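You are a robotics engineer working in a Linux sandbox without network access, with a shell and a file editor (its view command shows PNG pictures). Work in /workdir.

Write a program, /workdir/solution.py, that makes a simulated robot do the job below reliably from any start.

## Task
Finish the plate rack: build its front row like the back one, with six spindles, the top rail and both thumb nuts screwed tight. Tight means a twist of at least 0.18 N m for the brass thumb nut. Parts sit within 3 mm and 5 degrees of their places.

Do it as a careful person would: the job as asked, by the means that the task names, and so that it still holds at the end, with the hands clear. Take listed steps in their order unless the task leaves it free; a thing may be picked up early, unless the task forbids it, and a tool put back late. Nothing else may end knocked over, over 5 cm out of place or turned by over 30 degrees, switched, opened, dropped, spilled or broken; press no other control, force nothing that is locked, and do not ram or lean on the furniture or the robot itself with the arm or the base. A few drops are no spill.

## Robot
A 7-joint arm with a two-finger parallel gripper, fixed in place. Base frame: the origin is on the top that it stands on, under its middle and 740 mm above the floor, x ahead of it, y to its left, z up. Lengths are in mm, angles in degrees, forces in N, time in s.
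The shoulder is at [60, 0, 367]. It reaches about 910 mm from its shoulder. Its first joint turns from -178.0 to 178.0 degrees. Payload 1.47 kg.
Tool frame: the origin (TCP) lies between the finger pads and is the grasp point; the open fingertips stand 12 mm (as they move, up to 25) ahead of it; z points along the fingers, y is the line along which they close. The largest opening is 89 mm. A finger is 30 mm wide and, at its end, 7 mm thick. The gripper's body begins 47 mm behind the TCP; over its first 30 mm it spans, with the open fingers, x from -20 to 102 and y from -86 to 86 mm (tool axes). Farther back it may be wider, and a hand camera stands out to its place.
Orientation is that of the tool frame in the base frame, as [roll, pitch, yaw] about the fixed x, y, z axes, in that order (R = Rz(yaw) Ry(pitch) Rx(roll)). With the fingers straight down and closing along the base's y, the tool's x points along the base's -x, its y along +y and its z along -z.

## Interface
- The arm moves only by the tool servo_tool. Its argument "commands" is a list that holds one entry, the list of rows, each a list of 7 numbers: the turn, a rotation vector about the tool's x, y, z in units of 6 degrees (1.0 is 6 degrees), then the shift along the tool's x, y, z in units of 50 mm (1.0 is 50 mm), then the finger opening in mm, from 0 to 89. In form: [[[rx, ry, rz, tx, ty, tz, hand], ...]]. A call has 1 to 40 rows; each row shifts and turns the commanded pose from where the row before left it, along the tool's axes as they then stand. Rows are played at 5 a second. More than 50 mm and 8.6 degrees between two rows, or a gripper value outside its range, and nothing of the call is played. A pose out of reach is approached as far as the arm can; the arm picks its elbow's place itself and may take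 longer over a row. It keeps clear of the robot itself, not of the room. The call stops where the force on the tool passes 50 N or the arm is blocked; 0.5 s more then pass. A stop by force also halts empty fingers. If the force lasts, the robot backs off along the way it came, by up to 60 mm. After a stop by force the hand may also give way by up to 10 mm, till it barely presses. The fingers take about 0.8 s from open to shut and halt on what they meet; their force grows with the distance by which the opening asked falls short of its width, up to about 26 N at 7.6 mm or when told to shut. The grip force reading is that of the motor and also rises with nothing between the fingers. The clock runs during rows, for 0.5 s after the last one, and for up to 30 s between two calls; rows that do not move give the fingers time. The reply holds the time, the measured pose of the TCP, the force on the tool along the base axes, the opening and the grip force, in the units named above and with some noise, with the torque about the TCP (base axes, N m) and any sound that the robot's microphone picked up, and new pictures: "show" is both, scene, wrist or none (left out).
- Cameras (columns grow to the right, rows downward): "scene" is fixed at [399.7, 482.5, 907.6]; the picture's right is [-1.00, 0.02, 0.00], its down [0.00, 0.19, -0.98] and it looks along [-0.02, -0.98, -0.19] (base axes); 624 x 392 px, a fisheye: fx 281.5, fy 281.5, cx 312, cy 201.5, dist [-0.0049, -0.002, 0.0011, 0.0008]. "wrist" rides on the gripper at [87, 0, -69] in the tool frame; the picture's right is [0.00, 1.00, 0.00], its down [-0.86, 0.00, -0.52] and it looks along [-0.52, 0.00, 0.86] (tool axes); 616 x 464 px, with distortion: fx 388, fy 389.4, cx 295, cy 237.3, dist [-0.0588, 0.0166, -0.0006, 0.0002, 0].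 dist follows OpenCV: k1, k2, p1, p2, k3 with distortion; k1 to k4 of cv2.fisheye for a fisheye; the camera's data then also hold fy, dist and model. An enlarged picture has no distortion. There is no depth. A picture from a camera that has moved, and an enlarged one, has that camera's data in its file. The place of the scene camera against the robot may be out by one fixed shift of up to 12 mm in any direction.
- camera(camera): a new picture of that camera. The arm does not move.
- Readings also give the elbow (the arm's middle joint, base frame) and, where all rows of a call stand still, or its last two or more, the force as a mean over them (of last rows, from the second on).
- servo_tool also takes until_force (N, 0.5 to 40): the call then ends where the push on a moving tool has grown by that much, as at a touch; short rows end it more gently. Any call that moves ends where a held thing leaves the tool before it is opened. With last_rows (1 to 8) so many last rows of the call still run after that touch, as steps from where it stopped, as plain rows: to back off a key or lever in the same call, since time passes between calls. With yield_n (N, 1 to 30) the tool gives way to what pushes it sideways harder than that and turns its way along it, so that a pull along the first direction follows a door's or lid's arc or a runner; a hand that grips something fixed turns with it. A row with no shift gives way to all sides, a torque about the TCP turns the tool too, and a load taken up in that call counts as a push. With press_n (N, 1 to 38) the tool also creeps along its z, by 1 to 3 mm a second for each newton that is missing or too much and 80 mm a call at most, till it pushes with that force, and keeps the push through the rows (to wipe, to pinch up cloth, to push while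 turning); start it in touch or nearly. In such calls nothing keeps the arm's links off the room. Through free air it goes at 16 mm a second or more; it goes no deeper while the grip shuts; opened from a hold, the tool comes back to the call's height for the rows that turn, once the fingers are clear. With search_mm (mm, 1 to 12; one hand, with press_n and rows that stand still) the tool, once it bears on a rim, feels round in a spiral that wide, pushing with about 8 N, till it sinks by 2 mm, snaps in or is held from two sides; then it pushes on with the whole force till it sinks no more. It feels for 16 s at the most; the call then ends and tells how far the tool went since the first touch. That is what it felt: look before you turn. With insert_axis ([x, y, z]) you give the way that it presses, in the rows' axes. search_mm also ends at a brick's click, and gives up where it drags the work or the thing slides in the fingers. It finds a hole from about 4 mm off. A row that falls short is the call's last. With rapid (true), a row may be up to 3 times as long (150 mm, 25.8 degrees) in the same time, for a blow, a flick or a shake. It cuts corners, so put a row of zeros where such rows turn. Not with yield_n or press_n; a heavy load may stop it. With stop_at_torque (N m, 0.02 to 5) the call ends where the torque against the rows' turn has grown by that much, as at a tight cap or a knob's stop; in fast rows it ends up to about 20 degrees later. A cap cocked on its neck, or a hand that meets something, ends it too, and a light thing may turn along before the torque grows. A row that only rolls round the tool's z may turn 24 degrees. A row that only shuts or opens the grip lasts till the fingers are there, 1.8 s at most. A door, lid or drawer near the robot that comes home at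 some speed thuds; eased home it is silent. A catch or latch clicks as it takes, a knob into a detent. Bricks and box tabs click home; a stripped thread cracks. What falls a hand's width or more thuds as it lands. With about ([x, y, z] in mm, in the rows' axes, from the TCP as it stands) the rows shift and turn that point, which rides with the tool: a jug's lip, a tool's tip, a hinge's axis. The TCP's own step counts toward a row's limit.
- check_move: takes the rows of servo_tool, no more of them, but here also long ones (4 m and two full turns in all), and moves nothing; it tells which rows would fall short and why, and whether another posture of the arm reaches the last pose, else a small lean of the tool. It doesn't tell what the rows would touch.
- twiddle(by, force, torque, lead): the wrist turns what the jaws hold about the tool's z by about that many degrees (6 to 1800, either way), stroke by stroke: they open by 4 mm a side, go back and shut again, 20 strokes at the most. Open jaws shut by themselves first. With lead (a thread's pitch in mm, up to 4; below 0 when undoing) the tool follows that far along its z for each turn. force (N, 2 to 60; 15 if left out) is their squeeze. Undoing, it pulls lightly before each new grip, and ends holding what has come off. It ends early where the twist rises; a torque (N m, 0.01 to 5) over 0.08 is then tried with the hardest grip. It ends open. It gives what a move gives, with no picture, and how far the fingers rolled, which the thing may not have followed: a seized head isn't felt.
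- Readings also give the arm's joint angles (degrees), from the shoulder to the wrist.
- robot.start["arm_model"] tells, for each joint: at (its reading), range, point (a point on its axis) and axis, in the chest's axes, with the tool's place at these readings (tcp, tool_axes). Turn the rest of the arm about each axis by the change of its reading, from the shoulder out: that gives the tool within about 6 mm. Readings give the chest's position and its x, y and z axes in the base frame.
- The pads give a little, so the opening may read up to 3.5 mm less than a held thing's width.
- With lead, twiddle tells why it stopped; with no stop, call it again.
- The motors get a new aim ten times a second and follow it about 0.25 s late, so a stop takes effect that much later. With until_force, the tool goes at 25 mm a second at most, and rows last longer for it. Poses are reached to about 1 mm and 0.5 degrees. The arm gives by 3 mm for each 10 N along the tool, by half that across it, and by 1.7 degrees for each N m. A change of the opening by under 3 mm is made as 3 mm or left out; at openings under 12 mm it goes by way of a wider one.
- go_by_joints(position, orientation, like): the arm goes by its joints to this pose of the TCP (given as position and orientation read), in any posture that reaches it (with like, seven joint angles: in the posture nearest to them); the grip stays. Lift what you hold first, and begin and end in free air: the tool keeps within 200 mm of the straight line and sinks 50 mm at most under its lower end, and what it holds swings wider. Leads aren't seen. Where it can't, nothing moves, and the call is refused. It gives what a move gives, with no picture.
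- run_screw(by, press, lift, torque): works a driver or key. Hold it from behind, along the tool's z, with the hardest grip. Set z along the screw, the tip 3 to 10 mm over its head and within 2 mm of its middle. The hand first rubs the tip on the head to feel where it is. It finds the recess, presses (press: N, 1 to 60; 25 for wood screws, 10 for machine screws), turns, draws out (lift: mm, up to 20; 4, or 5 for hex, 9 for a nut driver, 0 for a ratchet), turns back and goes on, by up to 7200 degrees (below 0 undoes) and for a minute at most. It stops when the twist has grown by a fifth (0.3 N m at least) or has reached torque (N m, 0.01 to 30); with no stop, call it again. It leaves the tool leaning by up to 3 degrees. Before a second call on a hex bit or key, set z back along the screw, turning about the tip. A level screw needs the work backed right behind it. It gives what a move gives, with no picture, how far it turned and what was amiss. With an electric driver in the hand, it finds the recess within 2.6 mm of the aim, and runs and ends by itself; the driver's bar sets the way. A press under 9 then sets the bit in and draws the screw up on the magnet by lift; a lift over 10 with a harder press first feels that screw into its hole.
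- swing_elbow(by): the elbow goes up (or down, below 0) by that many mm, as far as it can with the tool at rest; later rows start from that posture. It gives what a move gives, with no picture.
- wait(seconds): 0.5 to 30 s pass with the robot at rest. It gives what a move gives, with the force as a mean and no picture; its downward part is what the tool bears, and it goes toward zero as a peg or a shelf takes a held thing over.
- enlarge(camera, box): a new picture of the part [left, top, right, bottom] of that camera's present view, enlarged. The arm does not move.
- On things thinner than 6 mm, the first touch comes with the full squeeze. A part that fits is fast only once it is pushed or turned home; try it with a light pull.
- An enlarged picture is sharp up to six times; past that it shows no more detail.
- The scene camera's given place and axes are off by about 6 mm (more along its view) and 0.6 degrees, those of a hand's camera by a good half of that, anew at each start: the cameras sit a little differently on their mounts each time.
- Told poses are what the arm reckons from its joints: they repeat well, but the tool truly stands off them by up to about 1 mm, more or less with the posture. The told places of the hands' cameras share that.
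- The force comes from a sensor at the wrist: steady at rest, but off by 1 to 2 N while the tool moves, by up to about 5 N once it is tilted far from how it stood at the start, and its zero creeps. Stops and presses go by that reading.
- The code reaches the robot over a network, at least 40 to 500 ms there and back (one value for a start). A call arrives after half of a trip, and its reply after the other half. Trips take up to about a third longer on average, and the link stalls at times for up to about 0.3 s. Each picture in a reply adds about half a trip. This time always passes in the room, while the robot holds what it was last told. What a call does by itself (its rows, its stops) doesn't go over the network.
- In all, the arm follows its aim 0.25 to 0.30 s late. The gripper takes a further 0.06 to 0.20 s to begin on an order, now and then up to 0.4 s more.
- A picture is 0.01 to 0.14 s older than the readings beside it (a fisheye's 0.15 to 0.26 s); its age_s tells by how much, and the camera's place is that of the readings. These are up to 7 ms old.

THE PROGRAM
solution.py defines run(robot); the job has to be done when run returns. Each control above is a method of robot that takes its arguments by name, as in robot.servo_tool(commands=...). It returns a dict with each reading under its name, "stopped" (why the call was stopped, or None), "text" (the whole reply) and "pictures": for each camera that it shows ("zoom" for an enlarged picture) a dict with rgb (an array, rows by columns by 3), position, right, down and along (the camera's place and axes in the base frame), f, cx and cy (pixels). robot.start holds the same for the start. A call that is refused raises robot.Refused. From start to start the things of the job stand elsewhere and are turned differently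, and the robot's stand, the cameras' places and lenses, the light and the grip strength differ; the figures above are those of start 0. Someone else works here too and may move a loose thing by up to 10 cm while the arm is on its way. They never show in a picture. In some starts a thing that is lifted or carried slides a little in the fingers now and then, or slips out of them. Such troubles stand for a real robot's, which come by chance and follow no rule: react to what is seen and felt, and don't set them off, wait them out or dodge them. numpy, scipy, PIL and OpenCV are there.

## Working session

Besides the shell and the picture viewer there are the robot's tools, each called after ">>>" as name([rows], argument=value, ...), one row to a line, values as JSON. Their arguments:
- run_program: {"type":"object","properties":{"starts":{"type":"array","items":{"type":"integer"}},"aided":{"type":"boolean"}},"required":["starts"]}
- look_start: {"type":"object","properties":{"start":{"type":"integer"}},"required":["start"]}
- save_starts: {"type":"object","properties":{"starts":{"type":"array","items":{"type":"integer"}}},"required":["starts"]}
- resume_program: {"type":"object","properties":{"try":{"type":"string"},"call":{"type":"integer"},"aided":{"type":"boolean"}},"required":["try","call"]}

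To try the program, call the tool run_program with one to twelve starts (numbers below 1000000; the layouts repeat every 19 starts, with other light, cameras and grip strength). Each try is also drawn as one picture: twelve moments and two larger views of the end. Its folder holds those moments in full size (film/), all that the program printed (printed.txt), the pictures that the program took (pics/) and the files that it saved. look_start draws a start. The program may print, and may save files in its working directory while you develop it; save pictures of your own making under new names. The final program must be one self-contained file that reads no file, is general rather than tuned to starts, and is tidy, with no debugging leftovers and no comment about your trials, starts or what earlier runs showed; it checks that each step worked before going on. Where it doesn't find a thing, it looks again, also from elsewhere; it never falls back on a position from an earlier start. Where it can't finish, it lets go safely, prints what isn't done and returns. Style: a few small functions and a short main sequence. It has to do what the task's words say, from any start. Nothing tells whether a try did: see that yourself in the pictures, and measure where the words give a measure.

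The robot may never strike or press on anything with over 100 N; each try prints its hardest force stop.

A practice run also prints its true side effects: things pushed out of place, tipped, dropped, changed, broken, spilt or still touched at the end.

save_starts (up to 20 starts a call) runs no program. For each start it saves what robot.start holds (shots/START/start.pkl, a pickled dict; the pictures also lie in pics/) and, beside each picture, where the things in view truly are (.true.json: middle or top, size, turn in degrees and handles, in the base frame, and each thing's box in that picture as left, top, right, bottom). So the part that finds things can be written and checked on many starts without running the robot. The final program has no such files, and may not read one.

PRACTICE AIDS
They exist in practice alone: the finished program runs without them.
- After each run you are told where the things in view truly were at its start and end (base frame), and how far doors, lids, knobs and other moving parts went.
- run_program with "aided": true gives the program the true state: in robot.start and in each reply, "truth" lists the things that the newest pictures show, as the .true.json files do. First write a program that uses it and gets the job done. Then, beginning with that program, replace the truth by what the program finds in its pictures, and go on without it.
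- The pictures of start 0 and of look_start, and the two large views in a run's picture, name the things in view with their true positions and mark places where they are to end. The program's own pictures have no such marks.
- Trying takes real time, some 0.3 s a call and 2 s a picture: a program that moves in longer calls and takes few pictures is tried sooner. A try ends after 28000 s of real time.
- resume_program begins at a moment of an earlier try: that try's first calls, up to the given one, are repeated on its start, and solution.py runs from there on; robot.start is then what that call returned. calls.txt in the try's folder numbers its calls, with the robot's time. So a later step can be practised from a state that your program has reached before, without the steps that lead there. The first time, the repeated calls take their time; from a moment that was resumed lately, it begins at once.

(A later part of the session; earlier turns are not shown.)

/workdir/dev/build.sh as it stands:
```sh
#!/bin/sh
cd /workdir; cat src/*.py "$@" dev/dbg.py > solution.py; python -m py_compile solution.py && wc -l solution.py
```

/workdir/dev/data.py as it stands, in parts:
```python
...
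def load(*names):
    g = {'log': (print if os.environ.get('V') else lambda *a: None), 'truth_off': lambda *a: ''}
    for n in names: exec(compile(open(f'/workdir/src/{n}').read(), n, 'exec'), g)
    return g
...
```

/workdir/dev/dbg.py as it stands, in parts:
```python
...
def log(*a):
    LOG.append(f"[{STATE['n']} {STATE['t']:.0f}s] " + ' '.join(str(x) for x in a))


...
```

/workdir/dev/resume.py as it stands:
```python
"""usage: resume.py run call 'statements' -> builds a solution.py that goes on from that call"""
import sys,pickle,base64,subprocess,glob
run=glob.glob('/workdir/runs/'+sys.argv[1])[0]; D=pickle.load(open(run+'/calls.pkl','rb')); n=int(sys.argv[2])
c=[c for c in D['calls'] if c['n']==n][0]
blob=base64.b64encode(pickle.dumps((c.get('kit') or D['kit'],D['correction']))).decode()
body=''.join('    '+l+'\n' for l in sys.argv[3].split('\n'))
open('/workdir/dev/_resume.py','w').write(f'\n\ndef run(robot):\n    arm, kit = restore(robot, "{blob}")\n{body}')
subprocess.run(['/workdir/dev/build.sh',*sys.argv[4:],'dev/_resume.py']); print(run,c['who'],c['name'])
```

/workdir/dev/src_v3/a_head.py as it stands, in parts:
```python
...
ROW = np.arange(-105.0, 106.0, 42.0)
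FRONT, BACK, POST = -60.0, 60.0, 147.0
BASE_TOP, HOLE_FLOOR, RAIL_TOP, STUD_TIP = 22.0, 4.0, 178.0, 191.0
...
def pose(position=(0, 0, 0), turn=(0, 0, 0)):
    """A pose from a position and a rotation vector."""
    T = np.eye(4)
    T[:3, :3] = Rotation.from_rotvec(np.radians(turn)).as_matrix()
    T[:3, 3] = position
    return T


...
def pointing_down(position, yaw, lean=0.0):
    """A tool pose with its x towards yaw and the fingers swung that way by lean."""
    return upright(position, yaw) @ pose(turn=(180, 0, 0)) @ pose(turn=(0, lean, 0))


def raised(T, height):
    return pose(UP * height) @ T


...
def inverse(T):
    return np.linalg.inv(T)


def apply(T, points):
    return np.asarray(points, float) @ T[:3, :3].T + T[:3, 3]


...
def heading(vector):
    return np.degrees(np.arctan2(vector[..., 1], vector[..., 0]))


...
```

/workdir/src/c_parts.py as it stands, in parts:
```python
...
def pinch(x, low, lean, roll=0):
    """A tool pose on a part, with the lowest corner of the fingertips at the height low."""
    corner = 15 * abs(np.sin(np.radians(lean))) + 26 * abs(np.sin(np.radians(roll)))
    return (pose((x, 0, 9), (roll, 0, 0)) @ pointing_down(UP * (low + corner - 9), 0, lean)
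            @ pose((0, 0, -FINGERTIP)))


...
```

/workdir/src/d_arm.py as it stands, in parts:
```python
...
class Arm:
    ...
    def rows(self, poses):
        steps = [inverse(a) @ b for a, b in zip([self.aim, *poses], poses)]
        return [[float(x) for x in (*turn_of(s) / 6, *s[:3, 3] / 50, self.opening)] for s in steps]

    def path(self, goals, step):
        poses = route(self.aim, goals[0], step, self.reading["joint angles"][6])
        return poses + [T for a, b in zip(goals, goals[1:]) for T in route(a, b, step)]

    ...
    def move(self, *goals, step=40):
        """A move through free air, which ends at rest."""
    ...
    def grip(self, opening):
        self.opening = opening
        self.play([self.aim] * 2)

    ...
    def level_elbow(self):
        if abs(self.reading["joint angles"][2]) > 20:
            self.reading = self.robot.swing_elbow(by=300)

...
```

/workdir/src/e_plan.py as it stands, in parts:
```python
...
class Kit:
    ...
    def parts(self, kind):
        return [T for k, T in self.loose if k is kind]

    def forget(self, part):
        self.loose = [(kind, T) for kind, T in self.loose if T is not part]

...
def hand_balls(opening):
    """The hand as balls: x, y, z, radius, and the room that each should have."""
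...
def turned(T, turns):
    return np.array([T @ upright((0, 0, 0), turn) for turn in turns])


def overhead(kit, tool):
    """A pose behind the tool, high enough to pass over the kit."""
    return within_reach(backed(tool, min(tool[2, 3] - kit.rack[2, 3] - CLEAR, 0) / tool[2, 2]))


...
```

```bash
cd /workdir; for d in runs/025*; do echo "== $d"; grep -E "DROP|\] T |EXC|AFTER|SLID|changed|  ! " $d/log.txt | sed -E "s/\('rail', \[-?[0-2]\.0, -15[456]\.0, (19|20|18)\.0\], -?[01], 0\)//; s/\.0//g" | cut -c1-260; done
```

```text
== runs/025_start0
[46 64s] changed 0.53
[50 68s] changed 0.51
[58 76s] changed 0.28
[83 107s] changed 0.4
[85 109s] changed 0.25
[91 115s] changed 0.35
[128 163s] DROP at [-207.   21.  192.] [('spindle', [-128, 22, 28], -75, 90), , ('nut', [-240, -150, 8], 0, 0)]
[144 182s] changed 0.24
[152 190s] changed 0.42
[154 192s] changed 0.46
[222 278s] DROP at [192.   4. 192.] [('spindle', [-128, 22, 28], -75, 90), ('spindle', [117, -5, 28], -86, 90), , ('nut', [-240, -150, 8], 0, 0), ('nut', [240, -150, 8], 0, 0)]
[235 299s]   ! servo_tool ['play', 'slip']  {'heard': 'thud'} [646.4, -95.3, 377.7] 29.6 
[249 315s] DROP at [-226. -120.  223.] [('spindle', [-128, 22, 28], -75, 90), ('spindle', [117, -5, 28], -86, 90), , ('nut', [-280, -100, 11], 109, 34)]
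[262 336s]   ! servo_tool ['play', 'slip']  {'heard': 'thud'} [618.9, 216.1, 374.8] 29.6 
[276 352s] DROP at [186. -90. 244.] [('spindle', [-128, 22, 28], -75, 90), ('spindle', [117, -5, 28], -86, 90), , ('nut', [-280, -100, 11], 109, 34), ('nut', [201, -94, 8], 27, 0)]
[287 371s]   ! servo_tool ['play', 'slip']  {'heard': 'thud'} [635, 77.4, 366.2] 33.1 
[301 389s] DROP at [  -2. -133.  245.] [('spindle', [-128, 22, 28], -75, 90), ('spindle', [117, -5, 28], -86, 90), ('rail', [-0, -112, 9], 0, 0), ('nut', [-280, -100, 11], 109, 34), ('nut', [201, -94, 8], 27, 0)]
== runs/025_start13
[120 151s] DROP at [-223.   29.  193.] [('spindle', [-197, -59, 5], -166, 90), , ('nut', [-234, -168, 7], -103, 0), ('nut', [240, -148, 7], 0, 0)]
[211 259s] DROP at [198.  -3. 190.] [('spindle', [-197, -59, 5], -166, 90), ('spindle', [116, 4, 27], 89, 90), , ('nut', [-234, -168, 7], -103, 0), ('nut', [240, -148, 7], 0, 0)]
[224 280s]   ! servo_tool ['play', 'slip']  {'heard': 'thud'} [636.2, 198.2, 256.5] 30.2 
[242 299s] DROP at [-234. -169.  245.] [('spindle', [-197, -59, 5], -166, 90), ('spindle', [116, 4, 27], 89, 90), , ('nut', [-244, -156, 7], -19, 180), ('nut', [240, -148, 7], 0, 0)]
[252 317s]   ! servo_tool ['play', 'slip']  {'heard': 'thud'} [442.8, -61.1, 257] 29.5 
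[266 333s] DROP at [214. -66. 244.] [('spindle', [-197, -59, 5], -166, 90), ('spindle', [116, 4, 27], 89, 90), , ('nut', [-244, -156, 7], -19, 180), ('nut', [227, -106, 10], -143, 41)]
[279 355s]   ! servo_tool ['play', 'slip']  {'heard': 'thud'} [548.7, 48.3, 248.6] 32.4 
[293 372s] DROP at [ -24. -117.  241.] [('spindle', [-199, -60, 5], -167, 90), ('spindle', [116, 4, 27], 89, 90), ('rail', [-19, -106, 14], -2, 9), ('nut', [-244, -156, 7], -19, 180), ('nut', [227, -106, 10], -143, 41)]
== runs/025_start18
[132 188s] DROP at [-204.   14.  193.] [('spindle', [-204, 15, 86], 0, 2), , ('nut', [-255, -146, 8], 144, 0), ('nut', [240, -150, 8], 1, 0)]
[146 209s] changed 0.48
[154 218s] changed 0.5
[185 258s] changed -08
[189 262s] changed -0.14
[190 262s] SLID [-0.   0.  -2.8] 0.39 [-47.    0.2   3. ] true-seen [20.3 12.8 -2.1] tilt 0
[192 265s] changed 0.4
[232 323s] DROP at [204.   3. 193.] [('spindle', [-206, 13, 86], 0, 0), ('spindle', [128, 32, 28], 95, 90), , ('nut', [240, -150, 8], 1, 0)]
[246 347s]   ! servo_tool ['play', 'slip']  {'heard': 'thud'} [267.7, 345, 258.6] 29.9 
[262 368s] DROP at [-275. -113.  246.] [('spindle', [-206, 13, 86], 0, 0), ('spindle', [128, 32, 28], 95, 90), , ('nut', [-272, -118, 224], 144, 0), ('nut', [240, -150, 8], 1, 0)]
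[276 394s]   ! servo_tool ['play', 'slip']  {'heard': 'thud'} [283, 9.9, 258.5] 30.4 
[290 412s] DROP at [212. -63. 245.] [('spindle', [-206, 13, 86], 0, 0), ('spindle', [128, 32, 28], 95, 90), , ('nut', [201, -69, 8], 45, 0)]
[291 412s]   ! check_move ['can_reach', 'choose_grasp', 'take']  {'would fall short': "row 24, 25 (row 24: the arm would meet the robot's body; short by 34 mm and 0 degrees; no clear posture reaches the last pose from here; it does w"} None None None
[292 412s]   ! check_move ['can_reach', 'choose_grasp', 'take']  {'would fall short': "row 24, 25 (row 24: the arm would meet the robot's body; short by 36 mm and 0 degrees; no clear posture reaches the last pose from here; it does w"} None None None
[293 412s]   ! check_move ['can_reach', 'choose_grasp', 'take']  {'would fall short': "row 24, 25 (row 24: the arm would meet the robot's body; short by 26 mm and 0 degrees; no clear posture reaches the last pose from here; it does w"} None None None
[294 412s]   ! check_move ['can_reach', 'choose_grasp', 'take']  {'would fall short': "row 24, 25 (row 24: the arm would meet the robot's body; short by 38 mm and 0 degrees; no clear posture reaches the last pose from here; it does w"} None None None
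[295 412s]   ! check_move ['can_reach', 'choose_grasp', 'take']  {'would fall short': "row 24, 25 (row 24: the arm would meet the robot's body; short by 18 mm and 0 degrees; no clear posture reaches the last pose from here; it does w"} None None None
[296 412s]   ! check_move ['can_reach', 'choose_grasp', 'take']  {'would fall short': "row 22, 23 (row 22: the arm would meet the robot's body; short by 26 mm and 0 degrees; no clear posture reaches the last pose from here; it does w"} None None None
[297 412s]   ! check_move ['can_reach', 'choose_grasp', 'take']  {'would fall short': "row 24, 25 (row 24: the arm would meet the robot's body; short by 19 mm and 0 degrees; no clear posture reaches the last pose from here; it does w"} None None None
[298 412s]   ! check_move ['can_reach', 'choose_grasp', 'take']  {'would fall short': "row 24, 25 (row 24: the arm would meet the robot's body; short by 28 mm and 0 degrees; no clear posture reaches the last pose from here; it does w"} None None None
[299 412s]   ! check_move ['can_reach', 'choose_grasp', 'take']  {'would fall short': "row 24, 25 (row 24: the arm would meet the robot's body; short by 28 mm and 0 degrees; no clear posture reaches the last pose from here; it does w"} None None None
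[300 412s]   ! check_move ['can_reach', 'choose_grasp', 'take']  {'would fall short': "row 24, 25 (row 24: the arm would meet the robot's body; short by 11 mm and 0 degrees; no clear posture reaches the last pose from here; it does w"} None None None
[301 412s]   ! check_move ['can_reach', 'choose_grasp', 'take']  {'would fall short': "row 22, 23 (row 22: the arm would meet the robot's body; short by 34 mm and 0 degrees; no clear posture reaches the last pose from here)"} None None None
[302 412s]   ! check_move ['can_reach', 'choose_grasp', 'take']  {'would fall short': "row 22, 23 (row 22: the arm would meet the robot's body; short by 36 mm and 0 degrees; no clear posture reaches the last pose from here)"} None None None
[303 412s]   ! check_move ['can_reach', 'choose_grasp', 'take']  {'would fall short': "row 23, 24 (row 23: the arm would meet the robot's body; short by 39 mm and 0 degrees; no clear posture reaches the last pose from here)"} None None None
[304 412s]   ! check_move ['can_reach', 'choose_grasp', 'take']  {'would fall short': "row 22, 23 (row 22: the arm would meet the robot's body; short by 28 mm and 0 degrees; no clear posture reaches the last pose from here; it does w"} None None None
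[305 412s]   ! check_move ['can_reach', 'choose_grasp', 'take']  {'would fall short': "row 21, 22 (row 21: the arm would meet the robot's body; short by 14 mm and 0 degrees; no clear posture reaches the last pose from here; it does w"} None None None
[306 412s]   ! check_move ['can_reach', 'choose_grasp', 'take']  {'would fall short': "row 18, 19 (row 18: the arm would meet the robot's body; short by 19 mm and 0 degrees; no clear posture reaches the last pose from here; it does w"} None None None
[307 412s]   ! check_move ['can_reach', 'choose_grasp', 'take']  {'would fall short': "row 23, 24 (row 23: the arm would meet the robot's body; short by 12 mm and 0 degrees; no clear posture reaches the last pose from here; it does w"} None None None
[308 412s]   ! check_move ['can_reach', 'choose_grasp', 'take']  {'would fall short': "row 23, 24 (row 23: the arm would meet the robot's body; short by 11 mm and 0 degrees; no clear posture reaches the last pose from here; it does w"} None None None
[309 412s]   ! check_move ['can_reach', 'choose_grasp', 'take']  {'would fall short': "row 24, 25 (row 24: the arm would meet the robot's body; short by 35 mm and 0 degrees; no clear posture reaches the last pose from here)"} None None None
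[310 412s]   ! check_move ['can_reach', 'choose_grasp', 'take']  {'would fall short': "row 24, 25 (row 24: the arm would meet the robot's body; short by 34 mm and 0 degrees; no clear posture reaches the last pose from here)"} None None None
[311 412s]   ! check_move ['can_reach', 'choose_grasp', 'take']  {'would fall short': "row 21, 22 (row 21: the arm would meet the robot's body; short by 26 mm and 0 degrees; no clear posture reaches the last pose from here; it does w"} None None None
[312 412s]   ! check_move ['can_reach', 'choose_grasp', 'take']  {'would fall short': "row 21, 22 (row 21: the arm would meet the robot's body; short by 14 mm and 0 degrees; no clear posture reaches the last pose from here; it does w"} None None None
[313 412s]   ! check_move ['can_reach', 'choose_grasp', 'take']  {'would fall short': "row 18, 19 (row 18: the arm would meet the robot's body; short by 18 mm and 0 degrees; no clear posture reaches the last pose from here; it does w"} None None None
[314 412s]   ! check_move ['can_reach', 'choose_grasp', 'take']  {'would fall short': "row 16, 17 (row 16: the arm would meet the robot's body; short by 19 mm and 0 degrees; no clear posture reaches the last pose from here; it does w"} None None None
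[315 412s]   ! check_move ['can_reach', 'choose_grasp', 'take']  {'would fall short': "row 17, 18 (row 17: the arm would meet the robot's body; short by 27 mm and 0 degrees; no clear posture reaches the last pose from here; it does w"} None None None
[316 412s]   ! check_move ['can_reach', 'choose_grasp', 'take']  {'would fall short': "row 16, 17 (row 16: the arm would meet the robot's body; short by 19 mm and 0 degrees; no clear posture reaches the last pose from here; it does w"} None None None
[317 412s]   ! check_move ['can_reach', 'choose_grasp', 'take']  {'would fall short': "row 16, 17 (row 16: the arm would meet the robot's body; short by 16 mm and 0 degrees; no clear posture reaches the last pose from here; it does w"} None None None
[318 412s]   ! check_move ['can_reach', 'choose_grasp', 'take']  {'would fall short': "row 16, 17 (row 16: the arm would meet the robot's body; short by 16 mm and 0 degrees; no clear posture reaches the last pose from here; it does w"} None None None
[319 412s]   ! check_move ['can_reach', 'choose_grasp', 'take']  {'would fall short': "row 16, 17 (row 16: the arm would meet the robot's body; short by 20 mm and 0 degrees; no clear posture reaches the last pose from here; it does w"} None None None
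[320 412s]   ! check_move ['can_reach', 'choose_grasp', 'take']  {'would fall short': "row 22, 23 (row 22: the arm would meet the robot's body; short by 34 mm and 0 degrees; no clear posture reaches the last pose from here)"} None None None
[320 412s] T the top rail is out of reach
== runs/025_start2
[46 79s] changed 0.46
[84 131s] changed 0.33
[128 196s] DROP at [-206.   15.  193.] [('spindle', [-346, -2, -9], 173, 90), , ('nut', [-240, -151, 7], 0, 0), ('nut', [241, -149, 7], 0, 0)]
[140 214s] changed 0.53
[154 231s] changed 0.48
[188 279s] changed 0.51
[190 281s] changed 0.18
[211 316s]   ! servo_tool ['play', 'slip'] stopped in row 7: the held thing left the tool; the commanded pose is now the measured one {} [353.3, -49.2, 207.7] 0 
[211 316s] EXC lution.py", line 1346, in run
[222 330s] AFTER [('spindle', [-346, -2, -9], 173, 90), ('spindle', [204, -78, 14], -162, 84), , ('nut', [-240, -151, 7], 0, 0), ('nut', [241, -149, 7], 0, 0)]
== runs/025_start23
[40 66s] changed 0.45
[42 69s] changed 0.5
[79 120s] changed 0.42
[122 185s] DROP at [-215.   26.  191.] [('spindle', [-214, 20, 87], 35, 0), , ('nut', [-239, -150, 9], 0, 0), ('nut', [241, -149, 9], 0, 0)]
[135 205s] changed 0.53
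[210 315s] DROP at [193.   4. 192.] [('spindle', [-214, 20, 87], 35, 0), ('spindle', [115, 4, 29], -91, 90), , ('nut', [241, -149, 9], 0, 0)]
[219 333s]   ! servo_tool ['play', 'slip']  {'heard': 'thud'} [658.3, 2.7, 376.1] 30.1 
[233 352s] DROP at [-233. -118.  223.] [('spindle', [-214, 20, 87], 35, 0), ('spindle', [115, 4, 29], -91, 90), , ('nut', [-213, -115, 14], -47, 90), ('nut', [241, -149, 9], 0, 0)]
[243 369s] T the fingers are empty
[245 374s]   ! servo_tool ['play', 'move', 'rise']  {'out of reach, approached as far as the arm can': 'row 6 (row 6: the arm is stretched; short by 21 mm and 0 degrees)'} [726.5, 407.6, 356.8] 59.8 [22.8, 65.1, 6.5, 21.7, 21.3, 74.2, -57]
[245 374s] EXC g = 60; arm.play([arm.aim] * 5); rise(arm, kit)
== runs/025_start26
[52 71s] changed 0.49
[80 103s] changed -0.13
[117 149s] DROP at [-209.   21.  192.] [('spindle', [-123, -39, 28], -90, 90), , ('nut', [-241, -148, 8], 0, 0), ('nut', [240, -150, 8], 0, 0)]
[165 204s] changed 0.53
[167 206s] changed 0.32
[169 208s] changed 0.53
[207 258s] DROP at [198.  -3. 191.] [('spindle', [-123, -38, 28], -91, 90), ('spindle', [123, 14, 28], 82, 90), , ('nut', [-241, -148, 8], 0, 0), ('nut', [240, -150, 8], 0, 0)]
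[216 274s]   ! servo_tool ['play', 'slip']  {'heard': 'thud'} [268.9, 543.4, 257.7] 29.7 
[233 294s] DROP at [-261. -118.  245.] [('spindle', [-123, -38, 28], -91, 90), ('spindle', [123, 14, 28], 82, 90), , ('nut', [-256, -149, 8], -72, 180), ('nut', [240, -150, 8], 0, 0)]
[242 311s]   ! servo_tool ['play', 'slip']  {'heard': 'thud'} [304.9, 214.7, 257.5] 29.7 
[256 327s] DROP at [216. -67. 245.] [('spindle', [-123, -38, 28], -91, 90), ('spindle', [123, 14, 28], 82, 90), , ('nut', [-256, -149, 8], -72, 180), ('nut', [190, -81, 8], 126, 180)]
[265 343s]   ! servo_tool ['play', 'slip']  {'heard': 'thud'} [298.3, 367.8, 248.1] 32.4 
[280 362s] DROP at [ -26. -116.  241.] [('spindle', [-123, -38, 28], -91, 90), ('spindle', [123, 14, 28], 82, 90), ('rail', [-18, -103, 9], 1, 0), ('nut', [-256, -149, 8], -72, 180), ('nut', [190, -81, 8], 126, 180)]
== runs/025_start5
[95 133s] changed 0.28
[134 188s] DROP at [-209.   19.  192.] [('spindle', [-205, 16, 86], -6, 0), , ('nut', [-239, -150, 8], 0, 0), ('nut', [241, -150, 8], 0, 0)]
[187 255s] changed 0.48
[221 305s] DROP at [198.  -3. 191.] [('spindle', [-205, 16, 86], -6, 0), ('spindle', [125, 13, 28], 82, 90), , ('nut', [-239, -150, 8], 0, 0), ('nut', [241, -150, 8], 0, 0)]
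[230 321s]   ! servo_tool ['play', 'slip'] stopped in row 5: the held thing left the tool; the commanded pose is now the measured one {} [644.5, -185.8, 90.9] 0 
[230 321s] T the fingers are empty
[244 345s]   ! servo_tool ['play', 'slip'] stopped in row 6: the held thing left the tool; the commanded pose is now the measured one {} [162.1, -192.5, 109.7] 0 
[244 345s] T the fingers are empty
[259 373s]   ! servo_tool ['play', 'slip']  {'heard': 'thud'} [406.9, -271.4, 247.8] 32.4 
[276 398s] DROP at [ -25. -117.  241.] [('spindle', [-205, 16, 86], -6, 0), ('spindle', [125, 13, 28], 82, 90), ('rail', [-8, -130, 19], -5, 180), ('nut', [-239, -151, 8], 4, 0), ('nut', [241, -149, 8], 6, 0)]
== runs/025_start8
[125 185s] DROP at [-205.   16.  191.] [('spindle', [-204, 10, 86], 1, 1), , ('nut', [-220, -165, 8], 84, 0), ('nut', [242, -150, 8], 0, 0)]
[140 207s] changed 0.52
[216 315s] DROP at [204.   3. 192.] [('spindle', [-203, 12, 86], 1, 0), ('spindle', [119, 8, 28], 91, 90), , ('nut', [-220, -165, 8], 84, 0), ('nut', [242, -150, 8], 0, 0)]
[227 334s] T the fingers are empty
[240 359s]   ! servo_tool ['play', 'slip']  {'heard': 'thud'} [291.7, -78.7, 259.1] 29.7 
[256 381s] DROP at [279. -82. 245.] [('spindle', [-203, 12, 86], 1, 0), ('spindle', [119, 8, 28], 91, 90), , ('nut', [-259, -114, 8], 83, 0), ('nut', [248, -79, 32], 12, 0)]
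[257 381s]   ! check_move ['can_reach', 'choose_grasp', 'take']  {'would fall short': "row 27, 28 (row 27: the arm would meet the robot's body; short by 15 mm and 0 degrees; no clear posture reaches the last pose from here; it does w"} None None None
[258 381s]   ! check_move ['can_reach', 'choose_grasp', 'take']  {'would fall short': "row 27, 28 (row 27: the arm would meet the robot's body; short by 15 mm and 0 degrees; no clear posture reaches the last pose from here; it does w"} None None None
[259 381s]   ! check_move ['can_reach', 'choose_grasp', 'take']  {'would fall short': "row 28 (row 28: the arm would meet the robot's body; short by 11 mm and 0 degrees; no clear posture reaches the last pose from here; it does with "} None None None
[260 381s]   ! check_move ['can_reach', 'choose_grasp', 'take']  {'would fall short': "row 27, 28 (row 27: the arm would meet the robot's body; short by 22 mm and 0 degrees; no clear posture reaches the last pose from here; it does w"} None None None
[261 381s]   ! check_move ['can_reach', 'choose_grasp', 'take']  {'would fall short': "row 28 (row 28: the arm would meet the robot's body; short by 11 mm and 0 degrees; no clear posture reaches the last pose from here; it does with "} None None None
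[262 381s]   ! check_move ['can_reach', 'choose_grasp', 'take']  {'would fall short': "row 28 (row 28: the arm would meet the robot's body; short by 10 mm and 0 degrees; no clear posture reaches the last pose from here; it does with "} None None None
[263 381s]   ! check_move ['can_reach', 'choose_grasp', 'take']  {'would fall short': "row 27, 28 (row 27: the arm would meet the robot's body; short by 22 mm and 0 degrees; no clear posture reaches the last pose from here; it does w"} None None None
[264 381s]   ! check_move ['can_reach', 'choose_grasp', 'take']  {'would fall short': "row 28 (row 28: the arm would meet the robot's body; short by 29 mm and 0 degrees; no clear posture reaches the last pose from here; it does with "} None None None
[265 381s]   ! check_move ['can_reach', 'choose_grasp', 'take']  {'would fall short': "row 26, 27 (row 26: the arm would meet the robot's body; short by 15 mm and 0 degrees; no clear posture reaches the last pose from here; it does w"} None None None
[266 381s]   ! check_move ['can_reach', 'choose_grasp', 'take']  {'would fall short': "row 25, 26 (row 25: the arm would meet the robot's body; short by 24 mm and 0 degrees; no clear posture reaches the last pose from here; it does w"} None None None
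[267 381s]   ! check_move ['can_reach', 'choose_grasp', 'take']  {'would fall short': "row 27, 28 (row 27: the arm would meet the robot's body; short by 26 mm and 0 degrees; no clear posture reaches the last pose from here; it does w"} None None None
[268 381s]   ! check_move ['can_reach', 'choose_grasp', 'take']  {'would fall short': "row 17 (row 17: the arm would meet the robot's body; short by 10 mm and 0 degrees; no clear posture reaches the last pose from here; it does with "} None None None
[269 381s]   ! check_move ['can_reach', 'choose_grasp', 'take']  {'would fall short': "row 27 (row 27: the arm would meet the robot's body; short by 9 mm and 0 degrees; no clear posture reaches the last pose from here; it does with t"} None None None
[270 381s]   ! check_move ['can_reach', 'choose_grasp', 'take']  {'would fall short': "row 27, 28 (row 27: the arm would meet the robot's body; short by 23 mm and 0 degrees; no clear posture reaches the last pose from here; it does w"} None None None
[271 381s]   ! check_move ['can_reach', 'choose_grasp', 'take']  {'would fall short': "row 24 (row 24: the arm would meet the robot's body; short by 9 mm and 0 degrees; no clear posture reaches the last pose from here; it does with t"} None None None
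[272 381s]   ! check_move ['can_reach', 'choose_grasp', 'take']  {'would fall short': "row 27, 28 (row 27: the arm would meet the robot's body; short by 26 mm and 0 degrees; no clear posture reaches the last pose from here; it does w"} None None None
[273 381s]   ! check_move ['can_reach', 'choose_grasp', 'take']  {'would fall short': "row 15 (row 15: the arm would meet the robot's body; short by 9 mm and 0 degrees; no clear posture reaches the last pose from here; it does with t"} None None None
[274 381s]   ! check_move ['can_reach', 'choose_grasp', 'take']  {'would fall short': "row 16 (row 16: the arm would meet the robot's body; short by 10 mm and 0 degrees; no clear posture reaches the last pose from here; it does with "} None None None
[275 381s]   ! check_move ['can_reach', 'choose_grasp', 'take']  {'would fall short': "row 17 (row 17: the arm would meet the robot's body; short by 11 mm and 0 degrees; no clear posture reaches the last pose from here; it does with "} None None None
[276 381s]   ! check_move ['can_reach', 'choose_grasp', 'take']  {'would fall short': "row 27 (row 27: the arm would meet the robot's body; short by 31 mm and 0 degrees; no clear posture reaches the last pose from here; it does with "} None None None
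[277 381s]   ! check_move ['can_reach', 'choose_grasp', 'take']  {'would fall short': "row 27 (row 27: the arm would meet the robot's body; short by 7 mm and 0 degrees; no clear posture reaches the last pose from here; it does with t"} None None None
[278 381s]   ! check_move ['can_reach', 'choose_grasp', 'take']  {'would fall short': "row 17 (row 17: the arm would meet the robot's body; short by 7 mm and 0 degrees; no clear posture reaches the last pose from here; it does with t"} None None None
[279 381s]   ! check_move ['can_reach', 'choose_grasp', 'take']  {'would fall short': "row 16, 17 (row 16: the arm would meet the robot's body; short by 15 mm and 0 degrees; no clear posture reaches the last pose from here; it does w"} None None None
[280 381s]   ! check_move ['can_reach', 'choose_grasp', 'take']  {'would fall short': "row 16 (row 16: the arm would meet the robot's body; short by 7 mm and 0 degrees; no clear posture reaches the last pose from here; it does with t"} None None None
[281 381s]   ! check_move ['can_reach', 'choose_grasp', 'take']  {'would fall short': "row 26, 27 (row 26: the arm would meet the robot's body; short by 26 mm and 0 degrees; no clear posture reaches the last pose from here; it does w"} None None None
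[282 381s]   ! check_move ['can_reach', 'choose_grasp', 'take']  {'would fall short': "row 27, 28 (row 27: the arm would meet the robot's body; short by 29 mm and 0 degrees; no clear posture reaches the last pose from here)"} None None None
[283 381s]   ! check_move ['can_reach', 'choose_grasp', 'take']  {'would fall short': "row 16, 17 (row 16: the arm would meet the robot's body; short by 16 mm and 0 degrees; no clear posture reaches the last pose from here; it does w"} None None None
[284 381s]   ! check_move ['can_reach', 'choose_grasp', 'take']  {'would fall short': "row 24, 25 (row 24: the arm would meet the robot's body; short by 17 mm and 0 degrees; no clear posture reaches the last pose from here; it does w"} None None None
[285 381s]   ! check_move ['can_reach', 'choose_grasp', 'take']  {'would fall short': "row 18 (row 18: the arm would meet the robot's body; short by 17 mm and 0 degrees; no clear posture reaches the last pose from here; it does with "} None None None
[286 381s]   ! check_move ['can_reach', 'choose_grasp', 'take']  {'would fall short': "row 27, 28 (row 27: the arm would meet the robot's body; short by 29 mm and 0 degrees; no clear posture reaches the last pose from here)"} None None None
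[286 381s] T the top rail is out of reach
```

```bash
cd /workdir && grep "option top" runs/025_start18/log.txt | head -12 | cut -c1-140; cat > dev/exp_reach.py <<'E'


def reach_test(arm, kit):
    import re
    rail = kit.parts(Rail)[0]
    log('rail', rail[:3, 3], heading(rail[:3, 0]))
    for opening in (89, 38):
        arm.opening = opening
        arm.move(pointing_down((200, 230, 330), 90))
        arm.level_elbow()
        for flip in (0, 180):
            for x in (0, 42, 84, 126):
                row = []
                for lean in (-24, 0, 24):
                    for roll in (0, 10, 20):
                        side = np.sign(rail[1, 0]) * (1 if flip == 0 else -1)
                        g = turned(rail, [flip])[0] @ pinch(side * x, -7, lean, side * roll)
                        poses = arm.path([overhead(kit, raised(g, 80)), raised(g, 80), g], 45)
                        r = arm.robot.robot.check_move(commands=[arm.rows(poses[::-(len(poses) // 40 + 1)][::-1])])
                        m = re.findall(r'short by ([\d.]+) mm', r.get('would fall short', ''))
                        row.append((m[0][:-2] + ('b' if 'body' in r['would fall short'] else '?')) if m else '0')
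                        if opening == 38 and x == 0 and lean == 0: log('   ', g[:3, 3], g[:3, 2] * 10)
                log(opening, 'camera +y' if side > 0 else 'camera -y', x, row)
E
python dev/resume.py '025*start18' 290 'reach_test(arm, kit)' dev/exp_reach.py
```

```text
[290 412s] option top rail 2.09 r 246.0 lean -24.0 roll 0.0 x -52.0 span 277.0 [-20.  32.  -7.]
[291 412s] option top rail 2.81 r 245.0 lean -24.0 roll 5.0 x -52.0 span 272.0 [-28.  32.   3.]
[292 412s] option top rail 2.86 r 246.0 lean -24.0 roll -5.0 x -52.0 span 283.0 [-13.  34. -17.]
[293 412s] option top rail 3.57 r 244.0 lean -24.0 roll 10.0 x -52.0 span 268.0 [-35.  32.  13.]
[294 412s] option top rail 4.88 r 247.0 lean -24.0 roll -10.0 x -52.0 span 293.0 [ -7.  37. -26.]
[295 412s] option top rail 6.14 r 242.0 lean -12.0 roll -5.0 x -47.0 span 232.0 [ -8.  17. -25.]
[296 412s] option top rail 6.25 r 213.0 lean -24.0 roll -10.0 x -10.0 span 258.0 [-11.  33. -27.]
[297 412s] option top rail 6.32 r 212.0 lean -24.0 roll -5.0 x -10.0 span 249.0 [-18.  30. -17.]
[298 412s] option top rail 6.75 r 181.0 lean -24.0 roll -5.0 x 32.0 span 217.0 [-27.  27. -15.]
[299 412s] option top rail 6.88 r 183.0 lean -24.0 roll -10.0 x 32.0 span 226.0 [-18.  30. -26.]
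[300 412s] option top rail 7.23 r 242.0 lean -12.0 roll 0.0 x -47.0 span 228.0 [-27.  15.  -7.]
[301 412s] option top rail 8.15 r 241.0 lean -12.0 roll 5.0 x -47.0 span 229.0 [-44.  16.  11.]
1342 solution.py
/workdir/runs/025_start18 ['look', 'look_from', 'wide_survey', 'slip'] camera
```

>>> resume_program(try="025_start18", call=290, aided=true)

```text
start 18: the program ran to its end; ended at 447 s after 146 calls; force stops 0; side effects: none; picture: runs/026_start18/film.png
truly, at the start (base frame, mm): plate rack middle [344.0, 158.0, 111.0], turned -89.0 degrees; maple spindle middle [266.0, 398.0, 100.0], turned -89.0 degrees; maple spindle middle [336.0, 398.0, 100.0], turned -89.0 degrees; maple spindle middle [406.0, 399.0, 100.0], turned -89.0 degrees; maple spindle middle [271.0, -82.0, 100.0], turned -89.0 degrees; maple spindle middle [341.0, -82.0, 100.0], turned -89.0 degrees; maple spindle middle [411.0, -81.0, 100.0], turned -89.0 degrees; walnut top rail middle [189.0, 157.0, 33.0], turned -89.0 degrees; brass thumb nut middle [196.0, -83.0, 22.0], turned -89.0 degrees; plate rack kit board middle [309.0, 158.0, 19.0], turned -89.0 degrees
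truly, at the end (base frame, mm): plate rack middle [344.0, 158.0, 111.0], turned -89.0 degrees; maple spindle middle [283.0, 221.0, 104.0], turned -103.0 degrees; maple spindle middle [283.0, 179.0, 104.0], turned -104.0 degrees; maple spindle middle [357.0, 363.0, 100.0], turned -90.0 degrees; maple spindle middle [284.0, 95.0, 104.0], turned -45.0 degrees; maple spindle middle [284.0, 137.0, 104.0], turned -45.0 degrees; maple spindle middle [377.0, 30.0, 42.0], turned 5.0 degrees; walnut top rail middle [189.0, 157.0, 33.0], turned -89.0 degrees; brass thumb nut middle [277.0, -44.0, 22.0], turned -45.0 degrees; plate rack kit board middle [309.0, 158.0, 19.0], turned -89.0 degrees
end 2 432.7
```

```bash
cd /workdir && cut -c1-150 runs/026_start18/log.txt; ls runs/026_start18 runs/026_start18/film | head -30 | tr '\n' ' '
```

```text
[0 413s] rail [189.5 156.9  23.1] -89.43726559627854
[1 417s] 89 camera -y 0 ['19?', '20b', '0', '34b', '18b', '0', '34b', '20b', '0']
[1 417s] 89 camera -y 42 ['35b', '11b', '0', '36b', '20b', '0', '33b', '17b', '0']
[1 417s] 89 camera -y 84 ['16b', '27b', '0', '0', '0', '0', '0', '0', '0']
[1 417s] 89 camera -y 126 ['0', '0', '0', '0', '0', '0', '0', '0', '0']
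[1 417s] 89 camera +y 0 ['35b', '21b', '0', '34b', '15b', '0', '20?', '20b', '0']
[1 417s] 89 camera +y 42 ['34b', '19b', '0', '34b', '19b', '0', '35b', '10b', '0']
[1 417s] 89 camera +y 84 ['0', '0', '0', '0', '0', '0', '20b', '29b', '0']
[1 417s] 89 camera +y 126 ['0', '0', '0', '0', '0', '0', '0', '0', '0']
[2 433s]     [189.5 157.   41.3] [  0.  -0. -10.]
[2 433s]     [191.9 157.   45.6] [-1.7 -0.  -9.8]
[2 433s]     [195.7 157.   49.1] [-3.4 -0.  -9.4]
[2 433s] 38 camera -y 0 ['19?', '10b', '0', '29b', '7b', '0', '29b', '10b', '0']
[2 433s] 38 camera -y 42 ['30b', '9b', '0', '29b', '7b', '0', '0', '0', '0']
[2 433s] 38 camera -y 84 ['29b', '10b', '0', '0', '0', '0', '0', '0', '0']
[2 433s] 38 camera -y 126 ['0', '0', '0', '0', '0', '0', '0', '0', '0']
[2 433s]     [189.5 157.   41.3] [  0.  -0. -10.]
[2 433s]     [191.9 157.   45.6] [-1.7 -0.  -9.8]
[2 433s]     [195.7 157.   49.1] [-3.4 -0.  -9.4]
[2 433s] 38 camera +y 0 ['30b', '10b', '0', '29b', '7b', '0', '20?', '10b', '0']
[2 433s] 38 camera +y 42 ['0', '0', '0', '29b', '7b', '0', '30b', '9b', '0']
[2 433s] 38 camera +y 84 ['0', '0', '0', '0', '0', '0', '30b', '9b', '0']
[2 433s] 38 camera +y 126 ['0', '0', '0', '0', '0', '0', '0', '0', '0']
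runs/026_start18: calls.pkl calls.txt film film.png log.txt pics printed.txt solution.py  runs/026_start18/film: 00_0s.png 01_26s.png 02_54s.png 03_73s.png 04_100s.png 05_127s.png 06_161s.png 07_205s.png 08_253s.png 09_298s.png 10_374s.png 11_447s.png 
```

View /workdir/runs/026_start18/film.png

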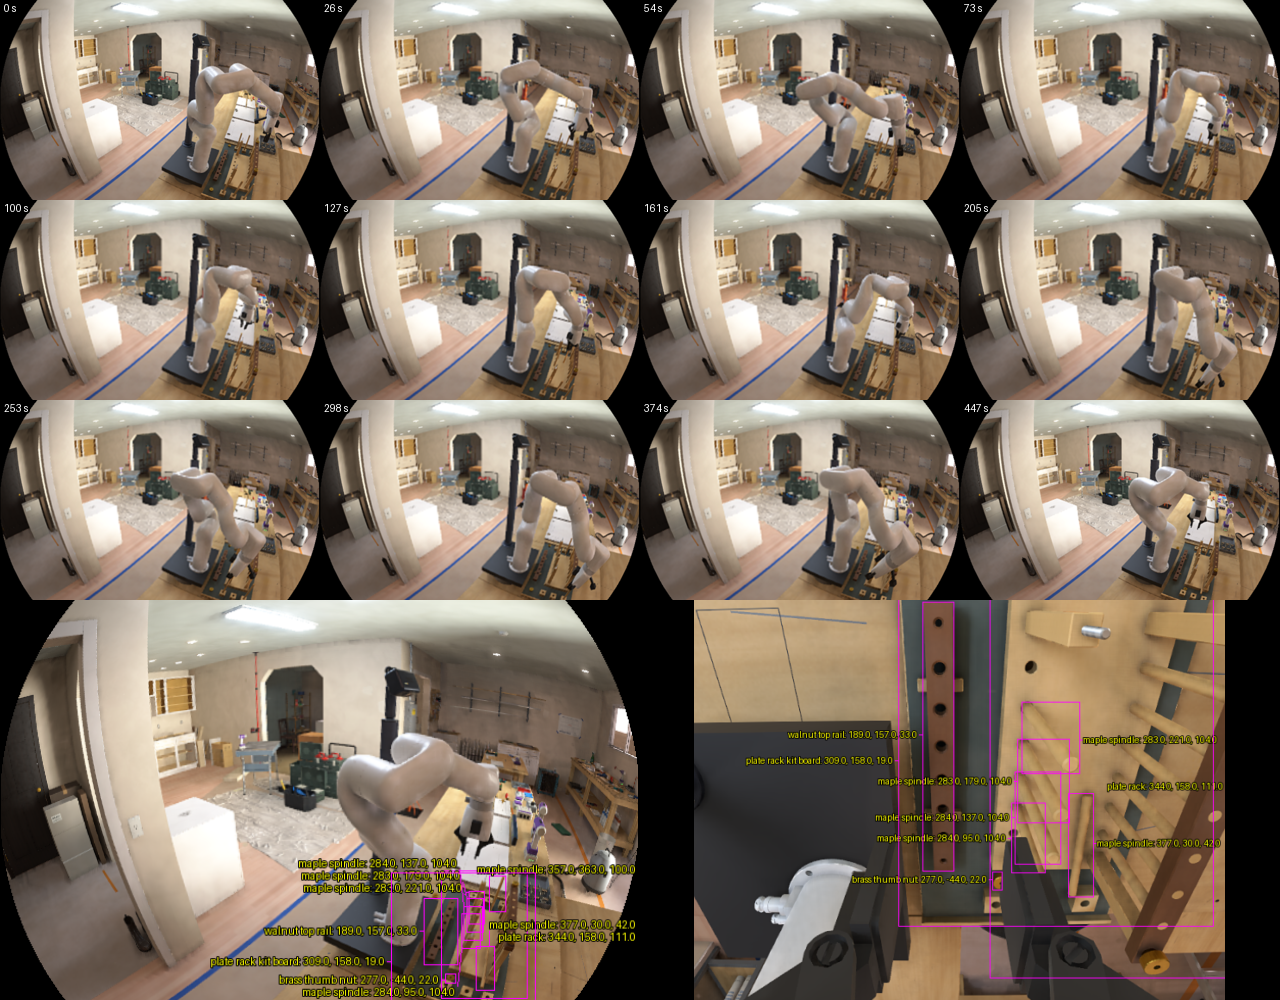

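```bash
cd /workdir && cat > dev/exp_reach.py <<'E'


def reach_test(arm, kit):
    import re
    rail = kit.parts(Rail)[0]; kit.forget(rail)
    kit.fitted += [(Spindle, pose((x, FRONT, HOLE_FLOOR))) for x in ROW]
    arm.opening = 89
    arm.move(pointing_down((200, 230, 330), 90))
    arm.level_elbow()
    for real, opening in ((89, 34), (34, 34)):
        arm.grip(real); arm.opening = opening
        for low in (-7, -2, 3):
            for lean in (0, 24):
                row = []
                for roll in (0, 4, 8, 10, 12, 14):
                    side = np.sign(rail[1, 0])
                    g = rail @ pinch(0, low, lean, side * roll)
                    poses = arm.path([overhead(kit, raised(g, 80)), raised(g, 80), g], 45)
                    r = arm.robot.robot.check_move(commands=[arm.rows(poses[::-(len(poses) // 40 + 1)][::-1])])
                    m = re.findall(r'short by ([\d.]+) mm', r.get('would fall short', ''))
                    balls = hand_balls(opening); c = apply(inverse(kit.rack), apply(g, balls[:, :3]))
                    gap = np.min(np.where(c[:, 2] - balls[:, 3] < 176, -66 - c[:, 1] - balls[:, 3], 99))
                    row.append(((m[0][:-2] + ('b' if 'body' in r['would fall short'] else '?')) if m else '0') + f'/{gap:.0f}')
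                log(real, opening, low, lean, row)
E
python dev/resume.py '025*start18' 290 'reach_test(arm, kit)' dev/exp_reach.py
```

```text
1343 solution.py
/workdir/runs/025_start18 ['look', 'look_from', 'wide_survey', 'slip'] camera
```

>>> resume_program(try="025_start18", call=290)

```text
start 18: the program ran to its end; ended at 434 s after 75 calls; force stops 0; side effects: none; picture: runs/027_start18/film.png
truly, at the start (base frame, mm): plate rack middle [344.0, 158.0, 111.0], turned -89.0 degrees; maple spindle middle [266.0, 398.0, 100.0], turned -89.0 degrees; maple spindle middle [336.0, 398.0, 100.0], turned -89.0 degrees; maple spindle middle [406.0, 399.0, 100.0], turned -89.0 degrees; maple spindle middle [271.0, -82.0, 100.0], turned -89.0 degrees; maple spindle middle [341.0, -82.0, 100.0], turned -89.0 degrees; maple spindle middle [411.0, -81.0, 100.0], turned -89.0 degrees; walnut top rail middle [189.0, 157.0, 33.0], turned -89.0 degrees; brass thumb nut middle [196.0, -83.0, 22.0], turned -89.0 degrees; plate rack kit board middle [309.0, 158.0, 19.0], turned -89.0 degrees
truly, at the end (base frame, mm): plate rack middle [344.0, 158.0, 111.0], turned -89.0 degrees; maple spindle middle [283.0, 221.0, 104.0], turned -103.0 degrees; maple spindle middle [283.0, 179.0, 104.0], turned -104.0 degrees; maple spindle middle [357.0, 363.0, 100.0], turned -90.0 degrees; maple spindle middle [284.0, 95.0, 104.0], turned -45.0 degrees; maple spindle middle [284.0, 137.0, 104.0], turned -45.0 degrees; maple spindle middle [377.0, 30.0, 42.0], turned 5.0 degrees; walnut top rail middle [189.0, 157.0, 33.0], turned -89.0 degrees; brass thumb nut middle [277.0, -44.0, 22.0], turned -45.0 degrees; plate rack kit board middle [309.0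, 158.0, 19.0], turned -89.0 degrees
end 3 426.7
```

```bash
cd /workdir && cut -c1-150 runs/027_start18/log.txt
```

```text
[2 418s] 89 34 -7 0 ['33b/21', '27b/15', '20b/8', '18b/5', '10b/2', '8b/-4']
[2 418s] 89 34 -7 24 ['34b/21', '29b/15', '23b/9', '20b/6', '7b/-2', '4b/-9']
[2 418s] 89 34 -2 0 ['27b/21', '23b/14', '15b/7', '8b/4', '5b/1', '40b/-5']
[2 418s] 89 34 -2 24 ['30b/21', '24b/15', '18b/8', '5b/5', '40b/2', '39b/-2']
[2 418s] 89 34 3 0 ['23b/21', '16b/14', '6b/7', '40b/3', '40b/-0', '36b/-6']
[2 418s] 89 34 3 24 ['25b/21', '19b/14', '40b/7', '40b/4', '37b/1', '0/-3']
[3 427s] 34 34 -7 0 ['28b/21', '20b/15', '10b/8', '6b/5', '0/2', '0/-4']
[3 427s] 34 34 -7 24 ['29b/21', '21b/15', '14b/9', '10b/6', '5b/-2', '0/-9']
[3 427s] 34 34 -2 0 ['23b/21', '15b/14', '6b/7', '0/4', '0/1', '0/-5']
[3 427s] 34 34 -2 24 ['24b/21', '16b/15', '7b/8', '4b/5', '0/2', '0/-2']
[3 427s] 34 34 3 0 ['18b/21', '10b/14', '0/7', '0/3', '0/-0', '0/-6']
[3 427s] 34 34 3 24 ['19b/21', '11b/14', '0/7', '0/4', '0/1', '0/-3']
```

```bash
cd /workdir && cat > dev/t38.py <<'E'
import sys; sys.path.insert(0,'dev')
from data import *
for run,n in (('015_start0',137),('015_start17',157),('015_start18',94),('015_start9',50),('016_start0',87),('022_start28',256),('024_start33',222)):
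    C=[c for c in pickle.load(open(f'runs/{run}/calls.pkl','rb'))['calls'] if 'position' in c['r'] and c['n']<=n]
    k=len(C)-2
    while C[k-1]['r']['finger_force']>8 and C[k-1]['r']['opening']>5: k-=1
    print(run, [(round(c['r']['time_s']-C[k]['r']['time_s'],1),(np.array(c['r']['position'])-C[k]['r']['position']).round().tolist()) for c in C[k+1:]], C[-1]['r']['stopped'][:18])
E
python dev/t38.py
```

```text
015_start0 [(1.8, [-0.0, -0.0, 58.0]), (3.8, [65.0, -92.0, 61.0])] stopped in row 8: 
015_start17 [(2.6, [0.0, 0.0, 79.0]), (4.4, [1.0, 24.0, 192.0])] stopped in row 6: 
015_start18 [(1.9, [0.0, -1.0, 58.0]), (4.1, [68.0, 41.0, 62.0])] stopped in row 9: 
015_start9 [(1.8, [0.0, 0.0, 58.0]), (3.8, [-80.0, -9.0, 62.0])] stopped in row 7: Traceback (most recent call last):
  File "/workdir/dev/t38.py", line 7, in <module>
    print(run, [(round(c['r']['time_s']-C[k]['r']['time_s'],1),(np.array(c['r']['position'])-C[k]['r']['position']).round().tolist()) for c in C[k+1:]], C[-1]['r']['stopped'][:18])
                                                                                                                                                         ~~~~~~~~~~~~~~~~~~~~~^^^^^
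TypeError: 'NoneType' object is not subscriptable
```

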